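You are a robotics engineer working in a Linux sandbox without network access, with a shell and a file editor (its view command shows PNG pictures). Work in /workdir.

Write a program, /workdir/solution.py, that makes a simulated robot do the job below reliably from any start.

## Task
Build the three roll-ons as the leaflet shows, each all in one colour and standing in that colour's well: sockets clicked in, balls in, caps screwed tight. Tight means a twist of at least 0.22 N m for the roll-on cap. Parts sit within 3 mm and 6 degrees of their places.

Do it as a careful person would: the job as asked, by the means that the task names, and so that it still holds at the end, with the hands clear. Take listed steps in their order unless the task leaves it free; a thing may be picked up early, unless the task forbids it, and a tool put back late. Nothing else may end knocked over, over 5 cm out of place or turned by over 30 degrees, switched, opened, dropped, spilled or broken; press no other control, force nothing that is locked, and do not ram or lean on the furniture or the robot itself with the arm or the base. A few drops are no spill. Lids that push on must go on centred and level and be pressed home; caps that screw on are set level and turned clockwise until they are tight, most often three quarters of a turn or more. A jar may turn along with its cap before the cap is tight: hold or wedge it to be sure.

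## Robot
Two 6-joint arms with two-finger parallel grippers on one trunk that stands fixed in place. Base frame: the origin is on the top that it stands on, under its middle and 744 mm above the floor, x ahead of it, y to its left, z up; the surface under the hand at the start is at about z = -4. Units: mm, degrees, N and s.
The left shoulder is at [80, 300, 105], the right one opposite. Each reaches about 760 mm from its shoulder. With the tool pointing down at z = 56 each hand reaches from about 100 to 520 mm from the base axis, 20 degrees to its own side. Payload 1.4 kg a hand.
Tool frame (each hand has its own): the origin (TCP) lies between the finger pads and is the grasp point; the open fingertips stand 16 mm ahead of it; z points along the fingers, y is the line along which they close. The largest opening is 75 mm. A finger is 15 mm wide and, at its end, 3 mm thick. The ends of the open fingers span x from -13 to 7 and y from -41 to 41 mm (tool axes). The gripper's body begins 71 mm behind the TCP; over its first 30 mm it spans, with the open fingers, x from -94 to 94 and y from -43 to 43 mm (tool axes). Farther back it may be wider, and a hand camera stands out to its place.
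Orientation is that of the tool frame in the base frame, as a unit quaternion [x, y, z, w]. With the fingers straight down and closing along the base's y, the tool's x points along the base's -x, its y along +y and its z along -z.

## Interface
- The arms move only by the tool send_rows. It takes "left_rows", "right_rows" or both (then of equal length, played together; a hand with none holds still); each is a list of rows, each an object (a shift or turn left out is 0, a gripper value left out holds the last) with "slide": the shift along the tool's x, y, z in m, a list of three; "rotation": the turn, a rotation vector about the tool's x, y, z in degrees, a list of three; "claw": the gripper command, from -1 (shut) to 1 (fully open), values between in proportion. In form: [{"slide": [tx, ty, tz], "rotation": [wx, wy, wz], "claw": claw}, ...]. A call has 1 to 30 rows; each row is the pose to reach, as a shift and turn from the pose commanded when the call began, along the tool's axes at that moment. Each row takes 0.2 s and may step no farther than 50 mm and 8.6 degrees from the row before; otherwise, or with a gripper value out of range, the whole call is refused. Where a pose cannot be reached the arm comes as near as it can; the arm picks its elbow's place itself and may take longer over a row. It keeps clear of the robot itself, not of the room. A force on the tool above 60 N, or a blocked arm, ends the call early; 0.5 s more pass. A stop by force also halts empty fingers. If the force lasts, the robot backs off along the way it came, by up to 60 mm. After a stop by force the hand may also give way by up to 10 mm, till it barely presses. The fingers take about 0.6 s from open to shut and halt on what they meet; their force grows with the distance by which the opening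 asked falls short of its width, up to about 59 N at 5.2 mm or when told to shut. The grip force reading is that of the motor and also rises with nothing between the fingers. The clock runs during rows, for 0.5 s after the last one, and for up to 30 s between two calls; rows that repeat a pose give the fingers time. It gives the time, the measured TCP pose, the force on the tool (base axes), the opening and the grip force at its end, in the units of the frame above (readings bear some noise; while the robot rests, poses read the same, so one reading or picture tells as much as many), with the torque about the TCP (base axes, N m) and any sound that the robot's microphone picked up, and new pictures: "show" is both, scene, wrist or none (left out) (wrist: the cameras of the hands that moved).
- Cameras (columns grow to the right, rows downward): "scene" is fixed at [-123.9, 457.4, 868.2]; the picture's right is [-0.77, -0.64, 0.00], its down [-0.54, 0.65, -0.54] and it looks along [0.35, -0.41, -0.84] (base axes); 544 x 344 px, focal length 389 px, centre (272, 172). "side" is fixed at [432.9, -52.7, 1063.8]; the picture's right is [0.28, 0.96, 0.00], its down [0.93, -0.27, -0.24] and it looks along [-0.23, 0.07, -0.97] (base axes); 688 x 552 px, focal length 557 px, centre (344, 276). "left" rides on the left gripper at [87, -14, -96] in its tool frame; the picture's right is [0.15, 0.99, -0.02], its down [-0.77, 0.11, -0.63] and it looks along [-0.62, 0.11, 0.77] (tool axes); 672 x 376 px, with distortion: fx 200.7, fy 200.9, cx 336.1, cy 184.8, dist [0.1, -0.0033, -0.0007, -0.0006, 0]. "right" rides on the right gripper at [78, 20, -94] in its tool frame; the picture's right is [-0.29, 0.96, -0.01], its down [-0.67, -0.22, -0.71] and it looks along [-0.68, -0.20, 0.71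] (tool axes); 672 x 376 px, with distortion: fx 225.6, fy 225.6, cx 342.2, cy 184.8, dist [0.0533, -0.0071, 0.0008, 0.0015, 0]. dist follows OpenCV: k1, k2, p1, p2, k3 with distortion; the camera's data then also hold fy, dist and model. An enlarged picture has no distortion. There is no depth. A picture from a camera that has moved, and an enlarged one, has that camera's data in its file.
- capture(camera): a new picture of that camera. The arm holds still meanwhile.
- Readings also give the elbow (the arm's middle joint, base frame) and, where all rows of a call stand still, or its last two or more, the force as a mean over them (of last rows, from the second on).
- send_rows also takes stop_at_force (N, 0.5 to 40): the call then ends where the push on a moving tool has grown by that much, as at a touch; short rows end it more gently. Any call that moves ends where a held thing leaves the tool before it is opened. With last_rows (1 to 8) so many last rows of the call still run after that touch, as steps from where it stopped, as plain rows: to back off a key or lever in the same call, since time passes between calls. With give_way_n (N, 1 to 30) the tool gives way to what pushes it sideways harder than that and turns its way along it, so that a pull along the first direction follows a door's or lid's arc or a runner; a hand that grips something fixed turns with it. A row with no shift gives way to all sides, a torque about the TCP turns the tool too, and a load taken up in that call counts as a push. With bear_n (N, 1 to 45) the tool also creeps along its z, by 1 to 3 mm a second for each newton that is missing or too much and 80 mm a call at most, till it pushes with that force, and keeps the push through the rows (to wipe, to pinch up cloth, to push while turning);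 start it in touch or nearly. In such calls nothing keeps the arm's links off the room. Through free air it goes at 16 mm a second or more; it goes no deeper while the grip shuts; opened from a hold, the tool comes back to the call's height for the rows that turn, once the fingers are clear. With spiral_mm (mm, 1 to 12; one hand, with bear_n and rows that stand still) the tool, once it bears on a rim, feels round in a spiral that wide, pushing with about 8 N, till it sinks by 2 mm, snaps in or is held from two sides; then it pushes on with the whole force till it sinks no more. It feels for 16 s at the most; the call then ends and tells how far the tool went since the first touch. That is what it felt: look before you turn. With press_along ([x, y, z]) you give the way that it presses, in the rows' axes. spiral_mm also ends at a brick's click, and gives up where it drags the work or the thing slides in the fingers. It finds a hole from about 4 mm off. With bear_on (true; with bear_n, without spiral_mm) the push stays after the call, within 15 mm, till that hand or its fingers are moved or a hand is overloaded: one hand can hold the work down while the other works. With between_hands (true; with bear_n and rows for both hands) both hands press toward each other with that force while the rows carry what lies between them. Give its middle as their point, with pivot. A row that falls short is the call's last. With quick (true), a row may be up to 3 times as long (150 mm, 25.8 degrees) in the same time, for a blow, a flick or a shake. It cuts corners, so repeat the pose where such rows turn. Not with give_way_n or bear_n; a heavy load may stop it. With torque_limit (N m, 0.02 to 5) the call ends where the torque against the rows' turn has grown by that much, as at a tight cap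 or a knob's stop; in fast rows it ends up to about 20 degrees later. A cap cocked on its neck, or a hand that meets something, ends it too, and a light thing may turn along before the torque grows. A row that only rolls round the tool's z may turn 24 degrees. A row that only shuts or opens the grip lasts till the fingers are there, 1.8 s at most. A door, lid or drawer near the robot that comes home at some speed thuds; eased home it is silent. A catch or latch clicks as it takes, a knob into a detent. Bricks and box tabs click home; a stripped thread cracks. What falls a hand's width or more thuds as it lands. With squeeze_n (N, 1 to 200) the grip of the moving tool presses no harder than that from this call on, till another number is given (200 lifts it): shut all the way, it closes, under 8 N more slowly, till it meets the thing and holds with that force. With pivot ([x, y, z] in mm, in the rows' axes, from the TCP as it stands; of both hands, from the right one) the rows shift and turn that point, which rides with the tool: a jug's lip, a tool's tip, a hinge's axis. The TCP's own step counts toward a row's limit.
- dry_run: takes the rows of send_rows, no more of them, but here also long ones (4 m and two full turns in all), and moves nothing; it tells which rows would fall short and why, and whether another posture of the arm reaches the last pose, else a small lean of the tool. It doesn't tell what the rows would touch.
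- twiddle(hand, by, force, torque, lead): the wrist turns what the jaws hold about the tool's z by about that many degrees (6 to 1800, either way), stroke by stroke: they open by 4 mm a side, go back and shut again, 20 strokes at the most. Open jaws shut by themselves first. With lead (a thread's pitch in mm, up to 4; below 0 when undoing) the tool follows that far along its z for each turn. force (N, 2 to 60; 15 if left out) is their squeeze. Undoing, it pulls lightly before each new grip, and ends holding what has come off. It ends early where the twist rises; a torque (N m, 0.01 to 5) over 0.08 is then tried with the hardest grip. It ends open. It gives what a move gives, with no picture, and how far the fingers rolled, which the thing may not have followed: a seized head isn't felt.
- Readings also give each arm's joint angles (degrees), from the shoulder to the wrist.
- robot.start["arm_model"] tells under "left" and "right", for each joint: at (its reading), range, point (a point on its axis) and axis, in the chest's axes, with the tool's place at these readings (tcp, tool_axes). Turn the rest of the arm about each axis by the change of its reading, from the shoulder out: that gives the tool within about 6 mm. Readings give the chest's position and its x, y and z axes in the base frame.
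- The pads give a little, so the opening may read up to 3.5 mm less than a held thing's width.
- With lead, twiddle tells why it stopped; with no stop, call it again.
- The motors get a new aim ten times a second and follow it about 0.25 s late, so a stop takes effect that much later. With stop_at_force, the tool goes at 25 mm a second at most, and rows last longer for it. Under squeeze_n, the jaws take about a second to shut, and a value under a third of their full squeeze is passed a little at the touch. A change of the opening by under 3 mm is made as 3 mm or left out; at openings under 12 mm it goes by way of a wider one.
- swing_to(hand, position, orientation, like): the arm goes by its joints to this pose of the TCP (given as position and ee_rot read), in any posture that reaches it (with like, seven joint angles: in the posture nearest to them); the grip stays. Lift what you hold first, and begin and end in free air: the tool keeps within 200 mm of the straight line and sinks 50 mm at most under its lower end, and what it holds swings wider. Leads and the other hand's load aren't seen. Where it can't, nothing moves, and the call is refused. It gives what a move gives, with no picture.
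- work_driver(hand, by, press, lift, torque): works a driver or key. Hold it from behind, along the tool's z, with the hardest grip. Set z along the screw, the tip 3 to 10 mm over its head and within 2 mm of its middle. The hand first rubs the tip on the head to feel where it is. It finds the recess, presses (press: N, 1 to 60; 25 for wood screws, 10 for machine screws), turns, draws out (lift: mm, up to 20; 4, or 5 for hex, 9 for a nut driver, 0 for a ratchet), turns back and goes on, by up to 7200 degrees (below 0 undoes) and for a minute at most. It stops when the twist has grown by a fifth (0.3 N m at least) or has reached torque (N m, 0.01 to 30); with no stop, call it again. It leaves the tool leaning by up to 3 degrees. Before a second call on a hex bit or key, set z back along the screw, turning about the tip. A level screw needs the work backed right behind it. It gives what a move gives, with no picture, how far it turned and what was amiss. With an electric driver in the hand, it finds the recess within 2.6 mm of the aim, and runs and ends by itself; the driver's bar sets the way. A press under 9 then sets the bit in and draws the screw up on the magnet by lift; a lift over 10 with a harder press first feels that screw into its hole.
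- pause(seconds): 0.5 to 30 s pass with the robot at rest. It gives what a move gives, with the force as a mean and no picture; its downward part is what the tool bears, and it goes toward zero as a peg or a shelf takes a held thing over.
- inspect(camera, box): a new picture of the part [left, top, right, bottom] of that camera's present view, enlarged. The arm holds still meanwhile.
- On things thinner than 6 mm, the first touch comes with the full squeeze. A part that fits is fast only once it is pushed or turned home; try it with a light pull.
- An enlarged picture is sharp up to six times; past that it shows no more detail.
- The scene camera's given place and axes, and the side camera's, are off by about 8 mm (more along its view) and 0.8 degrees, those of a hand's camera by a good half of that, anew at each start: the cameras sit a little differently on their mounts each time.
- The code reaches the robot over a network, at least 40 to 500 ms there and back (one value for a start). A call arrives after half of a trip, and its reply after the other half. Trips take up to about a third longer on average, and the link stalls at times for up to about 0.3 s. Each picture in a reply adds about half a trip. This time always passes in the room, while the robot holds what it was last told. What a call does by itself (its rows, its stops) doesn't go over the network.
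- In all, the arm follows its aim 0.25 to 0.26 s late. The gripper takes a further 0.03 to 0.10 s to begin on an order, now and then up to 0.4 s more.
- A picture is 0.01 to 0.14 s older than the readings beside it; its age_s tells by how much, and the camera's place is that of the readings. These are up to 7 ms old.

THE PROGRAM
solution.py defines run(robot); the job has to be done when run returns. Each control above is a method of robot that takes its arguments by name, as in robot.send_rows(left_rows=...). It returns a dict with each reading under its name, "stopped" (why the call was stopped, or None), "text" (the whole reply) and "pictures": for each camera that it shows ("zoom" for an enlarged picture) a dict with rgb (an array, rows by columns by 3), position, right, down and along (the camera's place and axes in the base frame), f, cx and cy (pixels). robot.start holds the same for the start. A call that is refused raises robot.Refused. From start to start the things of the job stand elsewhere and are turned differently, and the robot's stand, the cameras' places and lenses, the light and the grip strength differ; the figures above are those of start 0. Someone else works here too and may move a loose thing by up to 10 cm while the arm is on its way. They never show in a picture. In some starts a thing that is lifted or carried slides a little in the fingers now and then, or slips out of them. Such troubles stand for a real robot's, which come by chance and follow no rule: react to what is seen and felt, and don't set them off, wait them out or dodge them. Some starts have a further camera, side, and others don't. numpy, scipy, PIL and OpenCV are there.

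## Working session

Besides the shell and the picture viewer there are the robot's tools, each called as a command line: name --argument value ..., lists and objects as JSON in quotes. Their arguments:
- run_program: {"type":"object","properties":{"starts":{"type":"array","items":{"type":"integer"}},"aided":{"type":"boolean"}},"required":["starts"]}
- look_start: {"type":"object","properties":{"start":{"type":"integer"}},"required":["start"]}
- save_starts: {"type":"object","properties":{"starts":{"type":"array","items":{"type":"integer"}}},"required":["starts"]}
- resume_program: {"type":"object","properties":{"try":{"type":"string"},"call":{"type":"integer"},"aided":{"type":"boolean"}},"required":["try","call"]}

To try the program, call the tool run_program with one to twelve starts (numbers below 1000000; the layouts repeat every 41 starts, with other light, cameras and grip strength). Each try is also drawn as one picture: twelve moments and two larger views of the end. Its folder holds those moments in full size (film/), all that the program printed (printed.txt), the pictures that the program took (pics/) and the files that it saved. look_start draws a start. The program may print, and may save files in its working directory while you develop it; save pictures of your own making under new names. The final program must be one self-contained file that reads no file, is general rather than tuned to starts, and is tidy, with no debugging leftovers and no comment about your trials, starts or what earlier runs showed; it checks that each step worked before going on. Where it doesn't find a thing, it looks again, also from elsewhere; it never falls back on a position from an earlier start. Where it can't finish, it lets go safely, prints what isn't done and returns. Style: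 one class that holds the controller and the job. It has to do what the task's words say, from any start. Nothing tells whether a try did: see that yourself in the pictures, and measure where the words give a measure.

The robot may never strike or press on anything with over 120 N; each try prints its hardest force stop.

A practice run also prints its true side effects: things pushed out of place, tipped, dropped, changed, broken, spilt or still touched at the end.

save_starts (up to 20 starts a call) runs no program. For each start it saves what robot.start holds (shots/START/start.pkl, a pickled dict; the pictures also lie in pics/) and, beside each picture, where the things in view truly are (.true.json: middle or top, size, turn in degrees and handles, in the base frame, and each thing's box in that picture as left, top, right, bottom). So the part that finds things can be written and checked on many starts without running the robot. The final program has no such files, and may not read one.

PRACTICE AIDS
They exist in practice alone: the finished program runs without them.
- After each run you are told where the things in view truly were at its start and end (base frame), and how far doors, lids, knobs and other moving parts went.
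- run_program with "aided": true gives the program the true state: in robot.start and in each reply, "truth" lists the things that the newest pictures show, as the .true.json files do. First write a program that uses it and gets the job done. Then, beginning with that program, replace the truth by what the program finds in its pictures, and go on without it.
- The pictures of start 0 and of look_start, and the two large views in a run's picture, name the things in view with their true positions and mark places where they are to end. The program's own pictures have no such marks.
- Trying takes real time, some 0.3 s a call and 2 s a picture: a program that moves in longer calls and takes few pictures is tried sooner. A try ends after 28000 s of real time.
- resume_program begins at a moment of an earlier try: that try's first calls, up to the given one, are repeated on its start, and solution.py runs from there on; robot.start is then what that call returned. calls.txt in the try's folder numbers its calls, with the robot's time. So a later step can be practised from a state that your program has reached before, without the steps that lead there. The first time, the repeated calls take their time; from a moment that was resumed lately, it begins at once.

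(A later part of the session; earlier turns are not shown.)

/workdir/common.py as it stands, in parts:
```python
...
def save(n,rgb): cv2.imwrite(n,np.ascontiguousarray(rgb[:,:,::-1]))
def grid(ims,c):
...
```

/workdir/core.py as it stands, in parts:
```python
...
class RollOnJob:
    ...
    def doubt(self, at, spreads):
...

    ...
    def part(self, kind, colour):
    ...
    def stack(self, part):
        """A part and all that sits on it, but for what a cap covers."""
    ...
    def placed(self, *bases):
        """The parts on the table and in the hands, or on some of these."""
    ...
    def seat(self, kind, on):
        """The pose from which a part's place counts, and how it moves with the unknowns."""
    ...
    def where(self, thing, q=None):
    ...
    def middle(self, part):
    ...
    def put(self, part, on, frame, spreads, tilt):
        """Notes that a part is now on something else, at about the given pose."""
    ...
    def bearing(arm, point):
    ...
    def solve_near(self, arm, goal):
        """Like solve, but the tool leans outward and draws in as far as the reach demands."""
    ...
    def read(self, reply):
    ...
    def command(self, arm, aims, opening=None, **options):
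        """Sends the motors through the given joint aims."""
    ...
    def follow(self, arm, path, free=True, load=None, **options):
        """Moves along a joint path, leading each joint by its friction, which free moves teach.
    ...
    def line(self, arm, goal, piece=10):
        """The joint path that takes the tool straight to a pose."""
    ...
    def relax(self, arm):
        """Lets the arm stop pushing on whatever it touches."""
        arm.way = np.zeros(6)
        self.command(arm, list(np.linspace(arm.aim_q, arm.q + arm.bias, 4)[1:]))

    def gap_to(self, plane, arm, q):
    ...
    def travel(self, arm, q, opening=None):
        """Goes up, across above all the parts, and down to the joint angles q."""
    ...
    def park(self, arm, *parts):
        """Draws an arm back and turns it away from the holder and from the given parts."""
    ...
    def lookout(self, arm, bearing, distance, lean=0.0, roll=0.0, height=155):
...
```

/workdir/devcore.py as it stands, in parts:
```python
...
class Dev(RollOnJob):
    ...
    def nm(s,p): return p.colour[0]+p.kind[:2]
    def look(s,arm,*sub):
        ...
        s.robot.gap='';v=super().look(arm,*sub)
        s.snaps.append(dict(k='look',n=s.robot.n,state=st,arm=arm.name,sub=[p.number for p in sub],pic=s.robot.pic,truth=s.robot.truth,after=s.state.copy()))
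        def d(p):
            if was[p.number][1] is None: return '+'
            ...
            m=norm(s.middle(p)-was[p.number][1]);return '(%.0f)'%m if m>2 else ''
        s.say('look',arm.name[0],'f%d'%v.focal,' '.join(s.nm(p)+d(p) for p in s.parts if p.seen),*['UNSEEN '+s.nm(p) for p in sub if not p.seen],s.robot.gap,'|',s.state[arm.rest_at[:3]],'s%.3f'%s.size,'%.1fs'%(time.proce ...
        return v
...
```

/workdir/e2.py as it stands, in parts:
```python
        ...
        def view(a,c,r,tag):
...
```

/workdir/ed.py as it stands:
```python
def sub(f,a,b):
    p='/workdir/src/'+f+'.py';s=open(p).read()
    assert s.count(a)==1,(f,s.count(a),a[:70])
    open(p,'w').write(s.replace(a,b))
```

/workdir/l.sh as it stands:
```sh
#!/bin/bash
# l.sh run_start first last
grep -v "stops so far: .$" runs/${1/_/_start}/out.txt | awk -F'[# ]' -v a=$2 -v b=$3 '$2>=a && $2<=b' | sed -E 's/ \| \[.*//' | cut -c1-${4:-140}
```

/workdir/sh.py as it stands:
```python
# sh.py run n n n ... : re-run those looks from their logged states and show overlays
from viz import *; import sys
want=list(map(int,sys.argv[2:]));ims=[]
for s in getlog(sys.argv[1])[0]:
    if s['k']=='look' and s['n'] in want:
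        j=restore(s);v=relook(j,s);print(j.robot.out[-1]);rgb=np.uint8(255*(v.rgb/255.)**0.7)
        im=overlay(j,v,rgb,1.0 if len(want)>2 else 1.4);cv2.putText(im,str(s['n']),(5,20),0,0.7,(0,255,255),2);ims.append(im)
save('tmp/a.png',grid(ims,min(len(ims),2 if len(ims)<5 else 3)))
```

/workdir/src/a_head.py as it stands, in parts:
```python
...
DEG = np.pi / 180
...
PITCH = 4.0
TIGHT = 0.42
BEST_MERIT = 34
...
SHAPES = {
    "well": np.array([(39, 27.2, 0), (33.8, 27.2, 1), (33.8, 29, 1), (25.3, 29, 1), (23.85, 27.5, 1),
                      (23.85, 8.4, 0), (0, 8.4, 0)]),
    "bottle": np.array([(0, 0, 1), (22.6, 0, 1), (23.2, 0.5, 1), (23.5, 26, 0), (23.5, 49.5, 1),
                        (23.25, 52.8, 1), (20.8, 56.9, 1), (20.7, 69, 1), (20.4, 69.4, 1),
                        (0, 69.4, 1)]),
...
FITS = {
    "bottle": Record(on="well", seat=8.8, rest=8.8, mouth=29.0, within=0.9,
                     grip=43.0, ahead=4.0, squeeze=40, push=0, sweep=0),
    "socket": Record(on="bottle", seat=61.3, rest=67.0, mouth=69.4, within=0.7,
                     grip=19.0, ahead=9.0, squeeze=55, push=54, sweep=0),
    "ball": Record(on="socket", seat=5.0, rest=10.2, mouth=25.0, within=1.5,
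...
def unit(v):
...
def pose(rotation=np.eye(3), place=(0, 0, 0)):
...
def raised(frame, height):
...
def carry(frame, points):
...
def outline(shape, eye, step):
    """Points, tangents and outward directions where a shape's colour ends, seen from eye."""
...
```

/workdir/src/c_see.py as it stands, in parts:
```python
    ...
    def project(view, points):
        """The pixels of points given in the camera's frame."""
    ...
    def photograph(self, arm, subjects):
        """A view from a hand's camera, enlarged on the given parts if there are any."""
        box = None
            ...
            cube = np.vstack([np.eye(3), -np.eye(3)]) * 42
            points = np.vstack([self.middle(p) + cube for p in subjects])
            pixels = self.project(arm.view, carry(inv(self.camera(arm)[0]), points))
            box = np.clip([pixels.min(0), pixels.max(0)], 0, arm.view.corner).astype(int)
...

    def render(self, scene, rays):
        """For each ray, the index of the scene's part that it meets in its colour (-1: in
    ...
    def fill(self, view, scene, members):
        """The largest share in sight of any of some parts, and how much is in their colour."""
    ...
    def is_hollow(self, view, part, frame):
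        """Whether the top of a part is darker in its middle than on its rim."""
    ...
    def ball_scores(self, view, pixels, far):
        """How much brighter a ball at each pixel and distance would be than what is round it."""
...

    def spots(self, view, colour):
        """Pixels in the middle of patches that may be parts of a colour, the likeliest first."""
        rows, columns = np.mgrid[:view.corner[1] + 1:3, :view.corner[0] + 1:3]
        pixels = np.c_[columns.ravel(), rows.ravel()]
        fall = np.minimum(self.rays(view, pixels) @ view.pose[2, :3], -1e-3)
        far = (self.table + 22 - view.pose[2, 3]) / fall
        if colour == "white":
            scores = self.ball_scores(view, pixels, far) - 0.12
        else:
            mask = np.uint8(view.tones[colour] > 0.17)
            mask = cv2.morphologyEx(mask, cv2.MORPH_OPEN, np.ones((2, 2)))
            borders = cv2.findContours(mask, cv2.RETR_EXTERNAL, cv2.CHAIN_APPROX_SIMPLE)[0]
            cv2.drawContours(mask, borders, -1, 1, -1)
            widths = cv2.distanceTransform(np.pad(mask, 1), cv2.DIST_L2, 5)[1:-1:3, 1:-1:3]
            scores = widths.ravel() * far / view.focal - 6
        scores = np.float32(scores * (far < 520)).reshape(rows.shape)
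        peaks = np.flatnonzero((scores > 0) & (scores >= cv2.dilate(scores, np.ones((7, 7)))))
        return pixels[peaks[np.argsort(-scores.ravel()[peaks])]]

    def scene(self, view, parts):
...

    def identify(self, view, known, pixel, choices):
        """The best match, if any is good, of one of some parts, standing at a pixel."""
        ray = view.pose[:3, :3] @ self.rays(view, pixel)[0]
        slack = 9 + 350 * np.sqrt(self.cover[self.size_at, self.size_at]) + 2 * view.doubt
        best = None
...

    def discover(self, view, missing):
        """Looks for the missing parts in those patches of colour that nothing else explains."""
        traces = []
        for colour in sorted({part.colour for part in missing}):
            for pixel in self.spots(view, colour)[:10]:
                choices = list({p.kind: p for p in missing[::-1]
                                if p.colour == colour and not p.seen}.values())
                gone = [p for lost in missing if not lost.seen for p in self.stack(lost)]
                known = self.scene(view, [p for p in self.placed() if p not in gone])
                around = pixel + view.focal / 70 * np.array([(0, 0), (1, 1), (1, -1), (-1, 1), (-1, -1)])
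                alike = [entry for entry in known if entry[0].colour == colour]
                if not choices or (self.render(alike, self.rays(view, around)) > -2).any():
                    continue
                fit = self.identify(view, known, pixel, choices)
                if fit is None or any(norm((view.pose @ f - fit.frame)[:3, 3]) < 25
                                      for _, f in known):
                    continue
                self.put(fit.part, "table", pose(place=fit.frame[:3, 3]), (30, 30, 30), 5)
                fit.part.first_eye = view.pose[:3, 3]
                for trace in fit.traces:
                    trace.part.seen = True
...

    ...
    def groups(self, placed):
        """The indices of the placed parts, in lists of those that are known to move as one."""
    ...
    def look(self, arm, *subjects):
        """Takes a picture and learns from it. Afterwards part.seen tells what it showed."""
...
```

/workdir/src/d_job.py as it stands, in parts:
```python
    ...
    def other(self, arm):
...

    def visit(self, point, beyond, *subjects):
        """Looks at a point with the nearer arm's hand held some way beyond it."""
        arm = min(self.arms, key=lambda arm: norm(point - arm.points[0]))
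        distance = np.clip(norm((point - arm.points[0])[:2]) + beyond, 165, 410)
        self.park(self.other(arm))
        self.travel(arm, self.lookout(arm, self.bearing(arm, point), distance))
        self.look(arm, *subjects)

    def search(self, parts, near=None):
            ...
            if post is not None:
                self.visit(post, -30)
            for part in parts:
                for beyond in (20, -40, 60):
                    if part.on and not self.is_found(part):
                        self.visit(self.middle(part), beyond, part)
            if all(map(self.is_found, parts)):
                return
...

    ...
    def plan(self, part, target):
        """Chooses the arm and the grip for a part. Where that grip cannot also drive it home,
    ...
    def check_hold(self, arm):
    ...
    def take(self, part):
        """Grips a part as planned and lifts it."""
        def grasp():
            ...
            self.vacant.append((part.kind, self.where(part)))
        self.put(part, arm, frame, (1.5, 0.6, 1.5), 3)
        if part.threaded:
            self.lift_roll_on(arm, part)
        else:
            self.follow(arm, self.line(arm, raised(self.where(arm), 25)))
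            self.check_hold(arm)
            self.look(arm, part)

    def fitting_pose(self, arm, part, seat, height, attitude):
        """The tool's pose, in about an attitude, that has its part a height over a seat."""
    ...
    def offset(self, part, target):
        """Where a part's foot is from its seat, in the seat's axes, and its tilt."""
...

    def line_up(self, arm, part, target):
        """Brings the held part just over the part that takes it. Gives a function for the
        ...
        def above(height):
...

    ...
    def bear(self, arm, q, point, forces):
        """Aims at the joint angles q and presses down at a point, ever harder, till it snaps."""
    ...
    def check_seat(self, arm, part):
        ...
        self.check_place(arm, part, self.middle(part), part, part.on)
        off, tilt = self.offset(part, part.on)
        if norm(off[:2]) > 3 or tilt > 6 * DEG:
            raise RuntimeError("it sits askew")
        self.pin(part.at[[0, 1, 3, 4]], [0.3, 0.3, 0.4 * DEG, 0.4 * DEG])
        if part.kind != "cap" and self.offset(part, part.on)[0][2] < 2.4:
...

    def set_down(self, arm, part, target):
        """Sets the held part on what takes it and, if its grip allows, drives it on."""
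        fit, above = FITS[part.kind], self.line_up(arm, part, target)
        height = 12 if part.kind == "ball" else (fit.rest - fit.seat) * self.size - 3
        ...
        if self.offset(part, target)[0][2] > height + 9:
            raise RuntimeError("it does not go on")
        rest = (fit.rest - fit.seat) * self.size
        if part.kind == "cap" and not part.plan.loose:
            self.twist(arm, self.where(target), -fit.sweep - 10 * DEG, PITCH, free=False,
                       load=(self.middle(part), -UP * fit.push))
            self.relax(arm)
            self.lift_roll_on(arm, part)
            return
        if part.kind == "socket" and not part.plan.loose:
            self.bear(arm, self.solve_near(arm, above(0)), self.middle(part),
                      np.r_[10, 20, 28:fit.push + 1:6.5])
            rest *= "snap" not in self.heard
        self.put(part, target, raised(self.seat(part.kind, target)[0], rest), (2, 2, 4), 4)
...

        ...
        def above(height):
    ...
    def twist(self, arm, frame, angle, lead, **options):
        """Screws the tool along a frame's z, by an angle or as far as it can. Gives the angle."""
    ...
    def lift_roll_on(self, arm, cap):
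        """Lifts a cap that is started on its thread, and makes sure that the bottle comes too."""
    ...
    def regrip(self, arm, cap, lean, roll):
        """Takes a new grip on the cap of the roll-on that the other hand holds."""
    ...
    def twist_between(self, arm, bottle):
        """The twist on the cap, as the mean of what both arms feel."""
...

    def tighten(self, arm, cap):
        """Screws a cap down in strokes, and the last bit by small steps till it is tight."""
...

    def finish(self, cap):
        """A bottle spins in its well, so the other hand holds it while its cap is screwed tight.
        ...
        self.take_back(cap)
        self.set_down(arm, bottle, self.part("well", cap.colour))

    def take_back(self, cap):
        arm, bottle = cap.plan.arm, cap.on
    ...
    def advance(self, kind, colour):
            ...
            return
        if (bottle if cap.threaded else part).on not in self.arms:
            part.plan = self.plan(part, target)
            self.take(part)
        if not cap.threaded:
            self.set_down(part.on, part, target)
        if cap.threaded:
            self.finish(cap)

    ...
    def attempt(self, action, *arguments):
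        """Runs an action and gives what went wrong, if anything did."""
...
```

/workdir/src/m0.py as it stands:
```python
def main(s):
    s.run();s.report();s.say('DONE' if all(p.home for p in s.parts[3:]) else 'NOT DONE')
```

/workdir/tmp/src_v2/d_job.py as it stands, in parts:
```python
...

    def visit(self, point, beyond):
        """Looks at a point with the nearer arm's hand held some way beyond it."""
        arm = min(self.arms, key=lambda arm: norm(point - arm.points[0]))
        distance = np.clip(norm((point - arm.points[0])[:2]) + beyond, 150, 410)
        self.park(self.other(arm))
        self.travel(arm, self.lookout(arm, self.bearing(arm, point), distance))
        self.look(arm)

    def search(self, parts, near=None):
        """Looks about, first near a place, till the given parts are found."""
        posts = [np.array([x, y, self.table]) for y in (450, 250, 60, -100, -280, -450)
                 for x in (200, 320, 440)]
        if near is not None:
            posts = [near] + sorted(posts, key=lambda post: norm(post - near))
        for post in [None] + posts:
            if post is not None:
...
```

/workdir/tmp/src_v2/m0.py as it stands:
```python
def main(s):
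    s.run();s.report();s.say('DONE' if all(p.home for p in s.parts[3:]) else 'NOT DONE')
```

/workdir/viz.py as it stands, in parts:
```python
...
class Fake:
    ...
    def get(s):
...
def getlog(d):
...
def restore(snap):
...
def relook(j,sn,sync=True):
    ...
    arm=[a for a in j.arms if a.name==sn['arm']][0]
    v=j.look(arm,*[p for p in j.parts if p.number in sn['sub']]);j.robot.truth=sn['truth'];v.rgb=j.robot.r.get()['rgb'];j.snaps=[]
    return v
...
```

View /workdir/tmp/a.png

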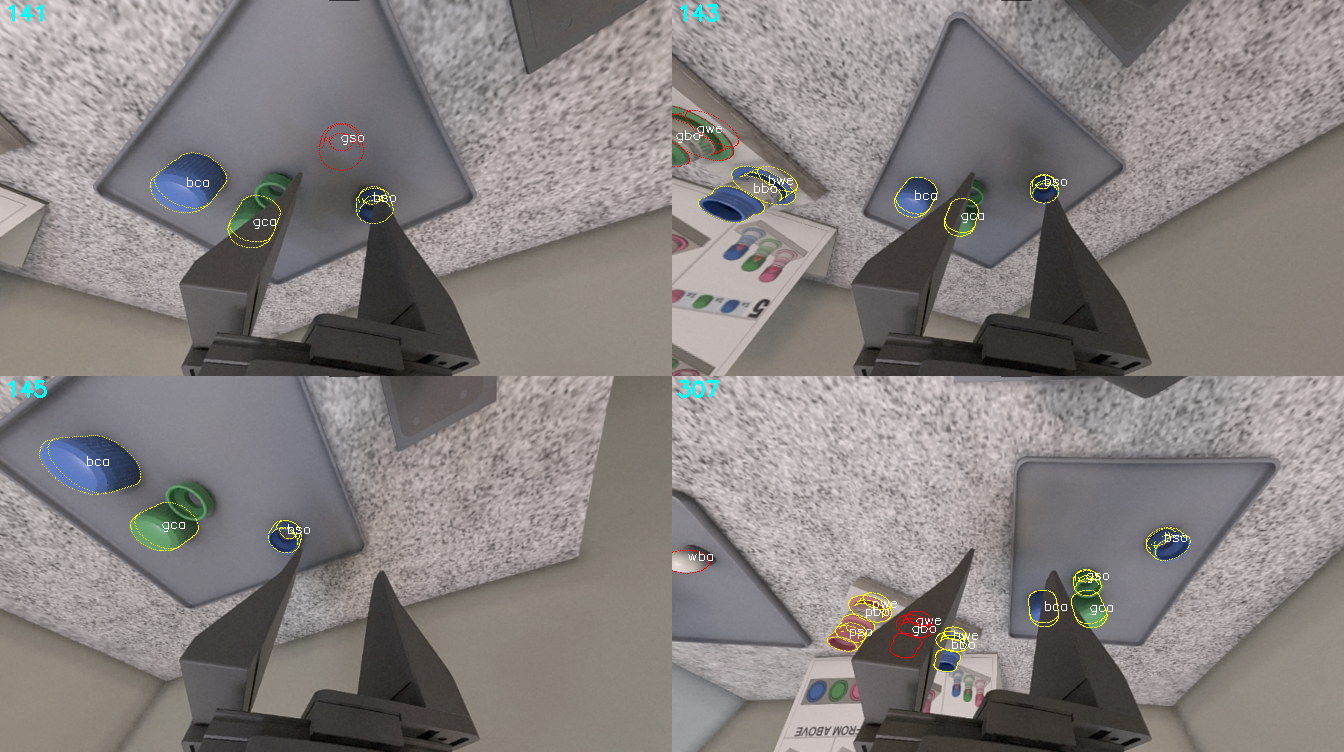

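```bash
cd /workdir && export OMP_NUM_THREADS=1 && cat > dbg1.py <<'E'
# dbg1.py run n : what discover tries
from viz import *; import sys
for s in getlog(sys.argv[1])[0]:
    if s['k']=='look' and s['n'] in map(int,sys.argv[2:]):
        j=restore(s)
        sp,idf,mt=j.spots,j.identify,j.match
        def spots(v,c,*a):
            r=sp(v,c,*a);print(c,'spots',r[:10].tolist());return r
        def identify(v,k,p,ch):
            def match(view,scene,members,*a):
                f=mt(view,scene,members,*a)
                if f.quality>0.3:
                    fr=view.pose@f.scene[0][1]
                    print('   ',j.nm(scene[0][0]),'q%.2f due%d'%(f.quality,f.due),fr[:3,3],'tilt %.0f'%(np.arccos(fr[2,2])/DEG),'fill %.2f %.2f'%j.fill(view,f.scene,members),'hollow',j.is_hollow(view,*f.scene[0]))
                return f
            j.match=match;r=idf(v,k,p,ch);j.match=mt;print('  at',p,r and j.nm(r.part));return r
        j.spots,j.identify=spots,identify
        relook(j,s);print(j.robot.out[-1])
E
python3 dbg1.py 023_22 145 149; ./l.sh 023_37 1 78 100 | grep "gso\|ERR"; grep -n "gso+" runs/023_start37/out.txt | cut -c1-100
```

```text
green spots [[165, 153], [186, 129]]
#145 0 look l f200 bso gca bca | [-0.2 -1.1 0.7] s0.930 0.3s
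green spots [[243, 129], [261, 93]]
    gso q0.69 due105 [336.9 351.4  -8.5] tilt 4 fill 1.00 0.96 hollow True
  at [261  93] None
#149 0 look l f200 bso gca bca | [ 1.2 -0.3 -0.1] s0.931 0.3s
#77 130.0 ERR survey not found: green socket
100:#162 261.5 look l f721 pso gso+ gap1.59 | [ 0. -0. -0.] s0.915 0.3s
```

```bash
cd /workdir && cp -r src tmp/src_v3 && cat > e1.py <<'E'
from ed import sub
# ---- vision: known parts masked out of the spot search, zoom on stray spots
sub('c_see','''        """A view from a hand's camera, enlarged on the given parts if there are any."""''',
 '''        """A view from a hand's camera, enlarged on the given parts or points, if any."""''')
sub('c_see','''            points = np.vstack([self.middle(p) + cube for p in subjects])
''','''            points = np.vstack([(self.middle(p) if isinstance(p, Record) else p) + cube
                                for p in subjects])
''')
sub('c_see','''    def spots(self, view, colour):
        """Pixels in the middle of patches that may be parts of a colour, the likeliest first."""
        rows, columns = np.mgrid[:view.corner[1] + 1:3, :view.corner[0] + 1:3]
        pixels = np.c_[columns.ravel(), rows.ravel()]
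        fall = np.minimum(self.rays(view, pixels) @ view.pose[2, :3], -1e-3)
        far = (self.table + 22 - view.pose[2, 3]) / fall
        if colour == "white":
            scores = self.ball_scores(view, pixels, far) - 0.12
        else:
            mask = np.uint8(view.tones[colour] > 0.17)
            mask = cv2.morphologyEx(mask, cv2.MORPH_OPEN, np.ones((2, 2)))
            borders = cv2.findContours(mask, cv2.RETR_EXTERNAL, cv2.CHAIN_APPROX_SIMPLE)[0]
            cv2.drawContours(mask, borders, -1, 1, -1)
            widths = cv2.distanceTransform(np.pad(mask, 1), cv2.DIST_L2, 5)[1:-1:3, 1:-1:3]
            scores = widths.ravel() * far / view.focal - 6
        scores = np.float32(scores * (far < 520)).reshape(rows.shape)
        peaks = np.flatnonzero((scores > 0) & (scores >= cv2.dilate(scores, np.ones((7, 7)))))
        return pixels[peaks[np.argsort(-scores.ravel()[peaks])]]
''','''    def spots(self, view, colour, known):
        """Places where a patch of colour is not explained by a known scene, the likeliest first."""
        rows, columns = np.mgrid[:view.corner[1] + 1:3, :view.corner[0] + 1:3]
        pixels = np.c_[columns.ravel(), rows.ravel()]
        rays = self.rays(view, pixels)
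        far = (self.table + 22 - view.pose[2, 3]) / np.minimum(rays @ view.pose[2, :3], -1e-3)
        free = self.render([entry for entry in known if entry[0].colour == colour], rays) == -2
        if colour == "white":
            scores = self.ball_scores(view, pixels, far) * free - 0.12
        else:
            mask = np.uint8(view.tones[colour] > 0.17)
            mask = cv2.morphologyEx(mask, cv2.MORPH_OPEN, np.ones((2, 2)))
            borders = cv2.findContours(mask, cv2.RETR_EXTERNAL, cv2.CHAIN_APPROX_SIMPLE)[0]
            cv2.drawContours(mask, borders, -1, 1, -1)
            mask[rows.ravel()[~free], columns.ravel()[~free]] = 0
            widths = cv2.distanceTransform(np.pad(mask, 1), cv2.DIST_L2, 5)[1:-1:3, 1:-1:3]
            scores = widths.ravel() * far / view.focal - 6
        scores = np.float32(scores * (far < 520)).reshape(rows.shape)
        peaks = np.flatnonzero((scores > 0) & (scores >= cv2.dilate(scores, np.ones((7, 7)))))
        places = []
        for peak in peaks[np.argsort(-scores.ravel()[peaks])]:
            place = carry(view.pose, rays[peak] * far[peak])
            if all(norm(place - other) > 12 for other in places):
                places.append(place)
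        return places[:10]
''')
sub('c_see','''    def identify(self, view, known, pixel, choices):
        """The best match, if any is good, of one of some parts, standing at a pixel."""
        ray = view.pose[:3, :3] @ self.rays(view, pixel)[0]
''','''    def identify(self, view, known, spot, choices):
        """The best match, if any is good, of one of some parts, standing in line with a spot."""
        ray = spot - view.pose[:3, 3]
''')
sub('c_see','''        """Looks for the missing parts in those patches of colour that nothing else explains."""
        traces = []
        for colour in sorted({part.colour for part in missing}):
            for pixel in self.spots(view, colour)[:10]:
                choices = list({p.kind: p for p in missing[::-1]
                                if p.colour == colour and not p.seen}.values())
                gone = [p for lost in missing if not lost.seen for p in self.stack(lost)]
                known = self.scene(view, [p for p in self.placed() if p not in gone])
                around = pixel + view.focal / 70 * np.array([(0, 0), (1, 1), (1, -1), (-1, 1), (-1, -1)])
                alike = [entry for entry in known if entry[0].colour == colour]
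                if not choices or (self.render(alike, self.rays(view, around)) > -2).any():
                    continue
                fit = self.identify(view, known, pixel, choices)
                if fit is None or any(norm((view.pose @ f - fit.frame)[:3, 3]) < 25
                                      for _, f in known):
                    continue
''','''        """Looks for the missing parts in those patches of colour that nothing else explains.
        The patches that match none are noted as the view's strays."""
        def known():
            gone = [p for lost in missing if not lost.seen for p in self.stack(lost)]
            return self.scene(view, [p for p in self.placed() if p not in gone])
        traces, view.strays = [], []
        for colour in sorted({part.colour for part in missing}):
            for spot in self.spots(view, colour, known()):
                choices = list({p.kind: p for p in missing[::-1]
                                if p.colour == colour and not p.seen}.values())
                alike = [entry for entry in known() if entry[0].colour == colour]
                if not choices or self.render(alike, unit(carry(inv(view.pose), [spot])))[0] > -2:
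                    continue
                fit = self.identify(view, known(), spot, choices)
                if fit is None or any(norm((view.pose @ f - fit.frame)[:3, 3]) < 25
                                      for _, f in known()):
                    view.strays.append((colour, spot))
                    continue
''')
sub('d_job','''    def visit(self, point, beyond, *subjects):
        """Looks at a point with the nearer arm's hand held some way beyond it."""
        arm = min(self.arms, key=lambda arm: norm(point - arm.points[0]))
        distance = np.clip(norm((point - arm.points[0])[:2]) + beyond, 165, 410)
        self.park(self.other(arm))
        self.travel(arm, self.lookout(arm, self.bearing(arm, point), distance))
        self.look(arm, *subjects)
''','''    def visit(self, point, beyond):
        """Holds the nearer arm's hand some way beyond a point, to look at it. Gives that arm."""
        arm = min(self.arms, key=lambda arm: norm(point - arm.points[0]))
        distance = np.clip(norm((point - arm.points[0])[:2]) + beyond, 165, 410)
        self.park(self.other(arm))
        self.travel(arm, self.lookout(arm, self.bearing(arm, point), distance))
        return arm

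    def scan(self, arm, parts, post):
        """Looks for some parts, then more closely at stray patches of their colours by a post."""
        strays = sorted(self.look(arm).strays, key=lambda stray: norm(stray[1] - post))
        for colour, spot in strays[:3]:
            if norm(spot - post) < 130 and any(p.colour == colour and not p.on for p in parts):
                self.look(arm, spot)
''')
sub('d_job','''                self.visit(post, -30)
''','''                self.scan(self.visit(post, -30), parts, post)
''')
sub('d_job','''                        self.visit(self.middle(part), beyond, part)
''','''                        self.look(self.visit(self.middle(part), beyond), part)
''')
# ---- relax tolerates stops
sub('b_arm','''        self.command(arm, list(np.linspace(arm.aim_q, arm.q + arm.bias, 4)[1:]))
''','''        self.attempt(self.command, arm, list(np.linspace(arm.aim_q, arm.q + arm.bias, 4)[1:]))
''')
# ---- take / set_down / drive
sub('d_job','''        """Grips a part as planned and lifts it."""''','''        """Grips a part as planned."""''')
sub('d_job','''        self.put(part, arm, frame, (1.5, 0.6, 1.5), 3)
        if part.threaded:
            self.lift_roll_on(arm, part)
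        else:
            self.follow(arm, self.line(arm, raised(self.where(arm), 25)))
            self.check_hold(arm)
            self.look(arm, part)
''','''        self.put(part, arm, frame, (1.5, 0.6, 1.5), 3)

    def lift(self, arm, part):
        self.follow(arm, self.line(arm, raised(self.where(arm), 25)))
        self.check_hold(arm)
        self.look(arm, part)
''')
sub('d_job','''        off, tilt = self.offset(part, part.on)
        if norm(off[:2]) > 3 or tilt > 6 * DEG:
            raise RuntimeError("it sits askew")
''','''        if not self.is_set(part, part.on):
            raise RuntimeError("it sits askew")
''')
sub('d_job','''    def line_up(self, arm, part, target):''','''    def is_set(self, part, target):
        """Whether a part sits squarely on what takes it, loosely or home."""
        fit, (off, tilt) = FITS[part.kind], self.offset(part, target)
        return norm(off[:2]) < 3 and tilt < 6 * DEG and off[2] < (fit.rest - fit.seat) * self.size + 6

    def line_up(self, arm, part, target):''')
sub('d_job','''        if merit == -np.inf and (above(0) @ inv(self.where(arm)) @ self.where(part))[2, 2] < 0.998 \\
                and part.kind != "ball":
''','''        upright = (above(0) @ inv(self.where(arm)) @ self.where(part))[2, 2] > 0.998
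        if merit == -np.inf and part.kind != "ball" and not upright:
''')
sub('d_job','''        """Sets the held part on what takes it and, if its grip allows, drives it on."""
''','''        """Sets the held part on what takes it."""
''')
sub('d_job','''            raise RuntimeError("it does not go on")
        rest = (fit.rest - fit.seat) * self.size
''','''            raise RuntimeError("it does not go on")

    def drive(self, arm, part, target):
        """Starts a set cap on its thread or presses a set socket in, if the grip allows.
        All but a started cap are then let go."""
        fit = FITS[part.kind]
        rest = (fit.rest - fit.seat) * self.size
''')
sub('d_job','''            self.bear(arm, self.solve_near(arm, above(0)), self.middle(part),
                      np.r_[10, 20, 28:fit.push + 1:6.5])
''','''            goal = self.fitting_pose(arm, part, self.seat(part.kind, target)[0], 0,
                                     self.where(arm)[:3, :3])
            self.bear(arm, self.solve_near(arm, goal), self.middle(part),
                      np.r_[10, 20, 28:fit.push + 1:6.5])
''')
sub('d_job','''        self.set_down(arm, bottle, self.part("well", cap.colour))
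''','''        self.set_down(arm, bottle, self.part("well", cap.colour))
        self.drive(arm, bottle, self.part("well", cap.colour))
''')
sub('d_job','''        if (bottle if cap.threaded else part).on not in self.arms:
            part.plan = self.plan(part, target)
            self.take(part)
        if not cap.threaded:
            self.set_down(part.on, part, target)
        if cap.threaded:
''','''        is_set = part.on is target and (part is cap or self.is_set(part, target))
        if (bottle if cap.threaded else part).on not in self.arms:
            part.plan = self.plan(part, target)
            self.take(part)
            if cap.threaded:
                self.lift_roll_on(cap.on, cap)
            elif is_set:
                self.look(part.on, part, target)
            else:
                self.lift(part.on, part)
        if not cap.threaded:
            if not is_set:
                self.set_down(part.on, part, target)
            self.drive(part.on, part, target)
        if cap.threaded:
''')
# ---- tighten
s=open('src/d_job.py').read()
a=s.index('    def tighten(self');b=s.index('    def finish(self')
s=s[:a]+'''    def turn_left(self, cap):
        """How far a cap has yet to be turned, judged by its height on the held bottle."""
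        self.doubt(cap.at[2], 1.0)
        self.look(cap.on.on, cap.on, cap)
        return max(self.offset(cap, cap.on)[0][2] / PITCH * 2 * np.pi, 0)

    def turn_home(self, arm, bottle):
        """Turns a cap by small steps; says whether it got tight within the wrist's range. Where
        the pads slip, the twist stays a little lower for many steps."""
        firm = 0
        while self.twist(arm, self.where(bottle), -4 * DEG, 0, free=False):
            felt = self.twist_between(arm, bottle)
            firm += felt > 0.65 * TIGHT
            if firm >= (2 if felt > TIGHT else 9):
                return True
        return False

    def tighten(self, arm, cap):
        """Screws a cap down in strokes, and the last bit by small steps till it is tight."""
        def stroke():
            self.twist(arm, self.where(bottle), 35 * DEG - left, PITCH, free=False,
                       torque_limit=2 * TIGHT)
        bottle, left = cap.on, self.turn_left(cap)
        for _ in range(7):
            self.regrip(arm, cap, 0, min(left / 2 + 50 * DEG, 130 * DEG))
            first = arm.q[5]
            if left > 45 * DEG:
                self.attempt(stroke)
            tight = left - abs(arm.q[5] - first) < 45 * DEG and self.turn_home(arm, bottle)
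            self.state[cap.at[2]] -= min(abs(arm.q[5] - first), left) / (2 * np.pi) * PITCH
            left = self.turn_left(cap)
            if tight and left < 80 * DEG:
                cap.home = True
                return
        raise RuntimeError("the cap does not get tight")

'''+s[b:]
open('src/d_job.py','w').write(s)
sub('a_head','TIGHT = 0.42','TIGHT = 0.47')
sub('dev',"sub=[p.number for p in sub]","sub=[getattr(p,'number',-1) for p in sub]")
sub('dev',"for p in sub if not p.seen]","for p in sub if not getattr(p,'seen',1)]")
E
python3 e1.py && sed -i "s/v=j.look(arm,\*\[p for p in j.parts if p.number in sn\['sub'\]\])/v=j.look(arm,*[p for p in j.parts if p.number in sn['sub']],*[np.zeros(3)]*(-1 in sn['sub']))/" viz.py && ./mk.sh m0.py && export OMP_NUM_THREADS=1 && sed -i 's/r\[:10\].tolist()/np.round(r).tolist()/' dbg1.py && python3 dbg1.py 023_22 141 145 149; ./l.sh 023_22 735 773 150
```

```text
green spots [[336.0, 341.0, 22.0], [318.0, 342.0, 22.0]]
    gso q0.62 due40 [328.3 352.4   3.7] tilt 2 fill 0.32 0.99 hollow False
  at [336.2 341.3  22. ] None
    gso q0.61 due41 [324.2 351.1   8.7] tilt 2 fill 0.30 0.99 hollow False
  at [317.9 342.   22. ] None
#141 0 look l f200 bso gca bca | [-0.5 0. 0.4] s0.931 0.3s
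green spots [[325.0, 357.0, 22.0]]
    gso q0.62 due82 [330.1 353.8   4.7] tilt 2 fill 1.00 0.90 hollow False
  at [324.8 356.7  22. ] None
#145 0 look l f200 bso gca bca | [-0.2 -1.1 0.7] s0.930 0.3s
green spots [[330.0, 354.0, 22.0]]
    gso q0.68 due106 [336.9 351.4  -8.6] tilt 4 fill 1.00 0.96 hollow True
  at [330.  354.3  21.8] None
#149 0 look l f200 bso gca bca | [ 1.2 -0.3 -0.1] s0.931 0.3s
#739 1205.1 look l f475 gwe bwe gbo bbo bso gca bca UNSEEN wba gap0.19
#739 1205.1  off bca [-3.1 1.8 30.4] tilt 0.6 F [ 2. -1.1 -0.4] w 45.4
#744 1209.8 look l f475 gwe bwe gbo bbo bso gca bca UNSEEN wba gap0.18
#744 1209.8  off bca [-2.7 0.7 31.6] tilt 0.4 F [ 3.1 -0.4 0. ] w 45.4
#748 1213.5 look l f483 gwe bwe gbo bbo bso gca bca UNSEEN wba gap0.14
#748 1213.5  off bca [-0.5 -1. 32.7] tilt 0.9 F [-5.1 2. -3. ] w 45.4
#749 1216.4  off bca [-0.9 -0.2 6.4] tilt 0.8 F [ 4.4 -1.3 2.5] w 45.4
#753 1220.8 look l f733 gwe bwe gbo bbo gca bca(2)
#753 1220.8  off bca [ 0.1 -5. 8.4] tilt 7.4
#753 1220.8 ERR advance it sits askew
#753 1220.8 MARK bca real 1606 cpu 112
#753 1220.8 plan bca left 51.4 [16. 30.] lean 16 
#757 1228.7 look l f200 gwe bwe gbo bbo gca bca(4)
#761 1233.4  loosen bwe 5.2
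#761 1233.4 look l f687 bwe bbo bca
#764 1237.7  grip bca -0.8
#766 1239.2  loosen bca held 3.4
#766 1239.2 look l f698 bca(3) gap2.08
#768 1244.4 look l f375 gwe gbo gca UNSEEN bca UNSEEN bwe UNSEEN bbo UNSEEN bso UNSEEN wba
#769 1244.4 look l f200 gwe gbo gca bca gap0.29
#771 1247.1 look l f987 gwe gbo gca UNSEEN bwe
#772 1247.1 look l f200 gwe gbo gca bca gap0.35
#772 1247.1 ERR advance the blue well is not to be seen
#772 1247.1 Traceback (most recent call last):
#772 1247.1 MARK end real 1642 cpu 115
```

```bash
cd /workdir && export OMP_NUM_THREADS=1 && cat > dbg2.py <<'E'
# dbg2.py run n.. : enlarged pictures of the matches that discover tried
from viz import *; import sys
ims=[]
for s in getlog(sys.argv[1])[0]:
    if s['k']=='look' and s['n'] in map(int,sys.argv[2:]):
        j=restore(s);idf,mt=j.identify,j.match;rgb=cv2.imdecode(s['pic']['rgb'],1)
        def identify(v,k,p,ch):
            def match(view,scene,members,*a):
                f=mt(view,scene,members,*a)
                if f.quality>0.3:
                    part,fr=f.scene[0];own=outline(SHAPES[part.kind],inv(fr)[:3,3]/j.size,1.5)[0];px=j.project(view,carry(fr,own*j.size))
                    c=px.mean(0);r=np.abs(px-c).max()*1.6;K=150/r;M=np.array([[K,0,150-K*c[0]],[0,K,150-K*c[1]]])
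                    im=cv2.warpAffine(np.uint8(255*(rgb/255.)**.7),M,(300,300),flags=cv2.INTER_CUBIC)
                    t=view.tones.get(part.colour,view.light/600);t=cv2.warpAffine(np.uint8(np.clip(t*600,0,255)),M,(300,300))[...,None].repeat(3,2).copy()
                    for q in px: cv2.circle(im,tuple(np.int32(M@np.r_[q,1])),1,(255,255,0),-1);cv2.circle(t,tuple(np.int32(M@np.r_[q,1])),1,(255,0,0),-1)
                    cv2.putText(im,'%d %s %.2f'%(s['n'],j.nm(part),f.quality),(3,14),0,.5,(0,255,255),1);ims.extend([im,t])
                return f
            j.match=match;r=idf(v,k,p,ch);j.match=mt;return r
        j.identify=identify;relook(j,s)
save('tmp/a.png',grid(ims[:12],4))
E
python3 dbg2.py 023_22 145 149
```

```text
(no output)
```

View /workdir/tmp/a.png

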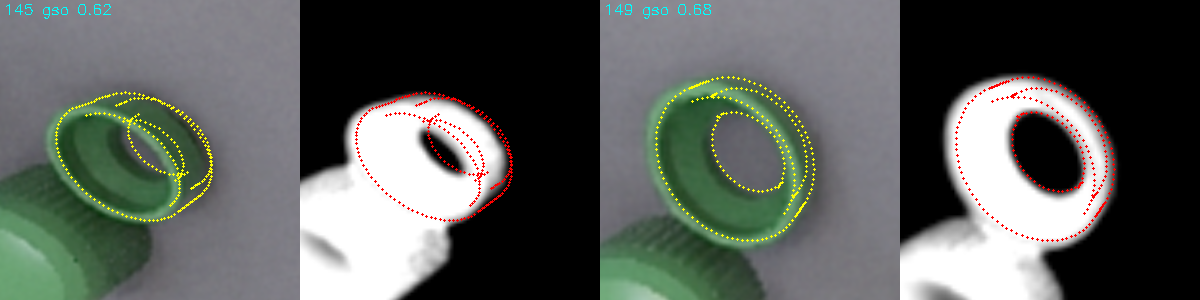

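```bash
cd /workdir && export OMP_NUM_THREADS=1 && cat > dbg3.py <<'E'
from viz import *; import sys
ims=[]
for s in getlog(sys.argv[1])[0]:
    if s['k']=='look' and s['n']==int(sys.argv[2]):
        j=restore(s);idf,tr=j.identify,j.trace;rgb=cv2.imdecode(s['pic']['rgb'],1);MM=[]
        def identify(v,k,p,ch):
            def trace(view,scene,index,reach):
                t=tr(view,scene,index,reach);part,fr=scene[index];P=carry(fr,t.points*j.size);px=j.project(view,P)
                E=j.project(view,P-t.planes*(P*t.planes).sum(1)[:,None])
                if not MM: c=px.mean(0);r=np.abs(px-c).max()*1.7;K=150/r;MM.append(np.array([[K,0,150-K*c[0]],[0,K,150-K*c[1]]]))
                M=MM[0];im=cv2.warpAffine(np.uint8(255*(rgb/255.)**.7),M,(300,300),flags=cv2.INTER_CUBIC)
                for q,e in zip(px,E): a,b=tuple(np.int32(M@np.r_[q,1])),tuple(np.int32(M@np.r_[e,1]));cv2.line(im,a,b,(255,0,0));cv2.circle(im,a,1,(255,255,0),-1)
                cv2.putText(im,'r%.1f z%.1f n%d/%d'%(reach,(view.pose@fr)[2,3],len(px),t.due),(3,14),0,.5,(0,255,255),1);ims.append(im)
                return t
            j.trace=trace;r=idf(v,k,p,ch);j.trace=tr;return r
        j.identify=identify;relook(j,s)
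save('tmp/a.png',grid(ims[:8],4))
E
python3 dbg3.py 023_22 149
```

```text
(no output)
```

View /workdir/tmp/a.png

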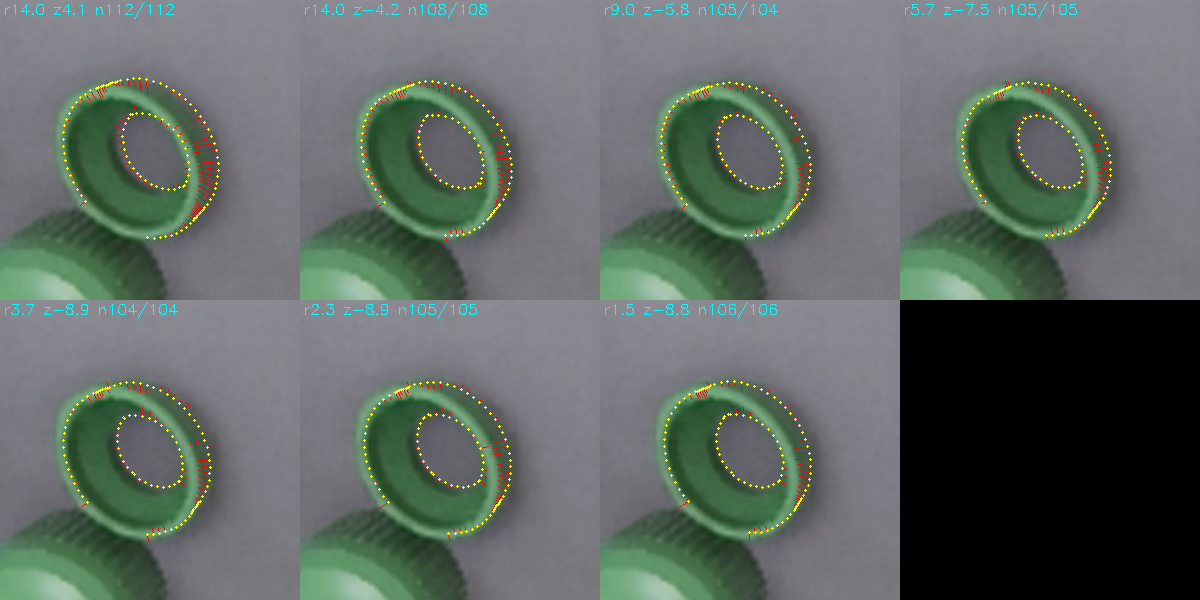

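```bash
cd /workdir && export OMP_NUM_THREADS=1 && python3 - <<'E'
from ed import sub
sub('c_see','''        contrast = window[:, 1:4].mean(1) - window[:, -4:-1].mean(1)
''','''        inside, outside = window[:, 1:4].mean(1), window[:, -4:-1].mean(1)
        contrast, shade = inside - outside, unit(VAR[1] * inside + (1 - VAR[1]) * outside)
        if part.colour != "white":
            contrast -= VAR[0] * shade * (contrast * shade).sum(1, keepdims=True)
''')
sub('a_head','PITCH = 4.0\n','PITCH = 4.0\nVAR = [0, 1]\n')
E
./mk.sh m0.py; cat > t20.py <<'E'
from viz import *; import sys,devcore,collections
wide=sys.argv[1]=='w';V=[(0,1),(.7,1),(.9,1),(.9,.5),(.97,.5)];R=collections.defaultdict(list)
for d in sorted(glob.glob('runs/023*')):
    L=[s for s in getlog(d)[0] if s['k']=='look' and (s['pic']['f']<280)==wide and 30<s['n']<330]
    for s in L[::(4 if wide else 9)]:
        j=restore(s);v=relook(j,s);placed=j.placed();scene=j.scene(v,placed)
        for m in j.groups(placed):
            p=placed[m[0]]
            if p.kind=='ball' or not p.seen or j.fill(v,scene,m)[0]<.6: continue
            row=[]
            for var in V:
                devcore.VAR[:]=var;f=j.match(v,scene,m,3);row.append((f.quality,f.shift@unit(f.centre)/norm(f.centre)*100 if f.quality else np.nan))
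            devcore.VAR[:]=0,1;R[p.kind+str(len(m)),p.colour[0]].append(row)
np.set_printoptions(precision=2)
for k in sorted(R):
    a=np.array(R[k])
    if len(a)>5: print(*k,len(a),'q',a[:,:,0].mean(0),'q10',np.percentile(a[:,:,0],10,axis=0),'d%',np.nanmedian(a[:,:,1],0).round(1),'sd',np.nanstd(a[:,:,1],0).round(1))
E
(python3 t20.py w > tmp/w.txt & python3 t20.py z > tmp/z.txt; wait); sed 's/  */ /g' tmp/w.txt; echo; sed 's/  */ /g' tmp/z.txt
```

```text
bottle1 b 11 q [0.86 0.9 0.91 0.93 0.92] q10 [0.72 0.82 0.87 0.88 0.86] d% [0.6 0.4 0.3 0.1 0.1] sd [1. 1. 1. 0.4 0.4]
bottle1 g 9 q [0.87 0.92 0.94 0.96 0.96] q10 [0.81 0.87 0.92 0.93 0.94] d% [ 0.6 0.5 0.3 0.3 -0.1] sd [0.8 0.8 0.8 1. 1. ]
bottle1 p 7 q [0.86 0.91 0.92 0.96 0.97] q10 [0.78 0.82 0.85 0.94 0.94] d% [ 1.1 0.9 0.6 0. -0.2] sd [1. 0.9 0.7 0.7 0.6]
cap1 b 29 q [0.97 0.98 0.98 0.99 0.98] q10 [0.93 0.95 0.94 0.96 0.94] d% [-0.2 0.1 0.3 0.3 0.4] sd [0.3 0.5 0.6 0.6 0.6]
cap1 g 21 q [0.94 0.96 0.96 0.97 0.97] q10 [0.86 0.89 0.89 0.89 0.92] d% [0.1 0.2 0.3 0.2 0.3] sd [0.3 0.2 0.2 0.2 0.3]
cap1 p 23 q [0.98 0.99 0.99 1. 1. ] q10 [0.95 0.98 0.99 0.99 0.99] d% [-0.5 -0.4 -0.3 -0.2 -0. ] sd [0.3 0.3 0.3 0.3 0.3]
socket1 b 14 q [0.76 0.87 0.88 0.96 0.97] q10 [0.63 0.77 0.81 0.91 0.91] d% [ 0.1 0.3 0.6 -0.4 -0.5] sd [1.1 1. 0.8 0.7 0.5]
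well1 g 6 q [0.98 0.99 1. 1. 0.99] q10 [0.94 0.98 1. 1. 0.98] d% [-0.3 -0.1 0. 0.1 0.2] sd [0.1 0.1 0.2 0.2 0.2]
well1 p 9 q [0.96 0.99 1. 1. 1. ] q10 [0.94 0.98 0.99 0.99 0.99] d% [-0.6 -0.4 -0.3 -0.2 -0.1] sd [0.4 0.3 0.3 0.3 0.3]
well2 b 7 q [0.95 0.97 0.98 0.99 0.98] q10 [0.9 0.94 0.96 0.97 0.97] d% [ 0.3 0. -0. 0. -0.1] sd [0.4 0.3 0.3 0.2 0.2]
well2 g 6 q [0.93 0.95 0.97 0.98 0.99] q10 [0.87 0.92 0.94 0.95 0.96] d% [0.1 0.1 0.1 0.1 0. ] sd [0.8 0.7 0.5 0.3 0.2]
well3 p 9 q [0.94 0.97 0.98 0.99 0.99] q10 [0.9 0.93 0.95 0.96 0.98] d% [-0.2 -0.3 -0.4 -0.4 -0.5] sd [0.3 0.2 0.2 0.2 0.2]

bottle1 g 9 q [0.9 0.9 0.9 0.9 0.9] q10 [0.81 0.81 0.79 0.79 0.79] d% [-0. -0. -0. -0. -0.1] sd [0.4 0.3 0.2 0.3 0.5]
bottle1 p 9 q [0.97 0.97 0.97 0.97 0.97] q10 [0.94 0.94 0.94 0.94 0.93] d% [-0.1 -0.1 0. 0. 0.1] sd [0.5 0.5 0.5 0.5 0.5]
socket1 b 8 q [0.9 0.9 0.9 0.9 0.9] q10 [0.83 0.81 0.82 0.83 0.84] d% [ 0. -0. -0. 0. 0.] sd [0.4 0.4 0.3 0.3 0.3]
socket1 g 9 q [0.87 0.88 0.87 0.88 0.88] q10 [0.78 0.78 0.79 0.78 0.8 ] d% [-0.3 -0.3 -0.3 -0.3 -0.4] sd [0.6 0.6 0.6 0.6 0.6]
socket1 p 8 q [0.93 0.93 0.93 0.93 0.93] q10 [0.86 0.84 0.85 0.84 0.85] d% [-0.2 -0.1 0. -0.1 -0. ] sd [0.6 0.4 0.4 0.4 0.3]
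well2 g 10 q [0.98 0.98 0.98 0.98 0.99] q10 [0.96 0.96 0.96 0.97 0.97] d% [-0. -0. 0. 0. 0.1] sd [0.1 0.1 0.1 0.1 0.1]
well3 g 8 q [0.93 0.96 0.97 0.97 0.97] q10 [0.87 0.91 0.94 0.94 0.93] d% [-0.1 -0.1 -0.1 -0. 0. ] sd [0.2 0.2 0.2 0.2 0.2]
well3 p 6 q [0.95 0.96 0.97 0.98 0.98] q10 [0.9 0.92 0.95 0.97 0.97] d% [-0. -0.1 -0.1 -0.1 -0. ] sd [0.1 0.1 0.1 0.1 0.1]
```

```bash
cd /workdir && export OMP_NUM_THREADS=1 && python3 - <<'E'
from ed import sub
sub('c_see','''        contrast, shade = inside - outside, unit(VAR[1] * inside + (1 - VAR[1]) * outside)
        if part.colour != "white":
            contrast -= VAR[0] * shade * (contrast * shade).sum(1, keepdims=True)
''','''        contrast, shading = inside - outside, unit(inside + outside)
        if part.colour != "white":
            contrast -= 0.9 * shading * (contrast * shading).sum(1, keepdims=True)
''')
sub('a_head','VAR = [0, 1]\n','')
E
./mk.sh m0.py; python3 dbg1.py 023_22 145 149;  python3 sh.py 023_22 748 753 757 761
```

```text
green spots [[324.0, 357.0, 22.0]]
    gso q0.89 due80 [328.  352.7   9.1] tilt 1 fill 1.00 0.97 hollow True
  at [323.9 356.5  22.1] gso
#145 0 look l f200 gso+ bso gca bca | [ 1.2 -0.3 0.4] s0.931 0.4s
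green spots [[330.0, 354.0, 22.0]]
    gso q0.92 due113 [332.4 352.4   3.8] tilt 0 fill 1.00 0.99 hollow True
  at [329.9 354.2  21.8] gso
#149 0 look l f200 gso+ bso gca bca | [ 1.3 -0.3 -0. ] s0.931 0.3s
#748 0 look l f483 gwe bwe gbo bbo bso gca bca UNSEEN wba gap0.13 | [ 0.3 0.3 -0.9] s0.936 0.2s
#753 0 look l f733 gwe bwe gbo bbo gca bca(3) | [-1.5 -0.4 -0. ] s0.936 0.2s
#757 0 look l f200 gwe bwe gbo bbo gca bca(4) | [ 0.2 0.6 -0.1] s0.936 0.3s
#761 0 look l f687 bwe bbo bca | [-0.2 -0. -0.8] s0.936 0.2s
```

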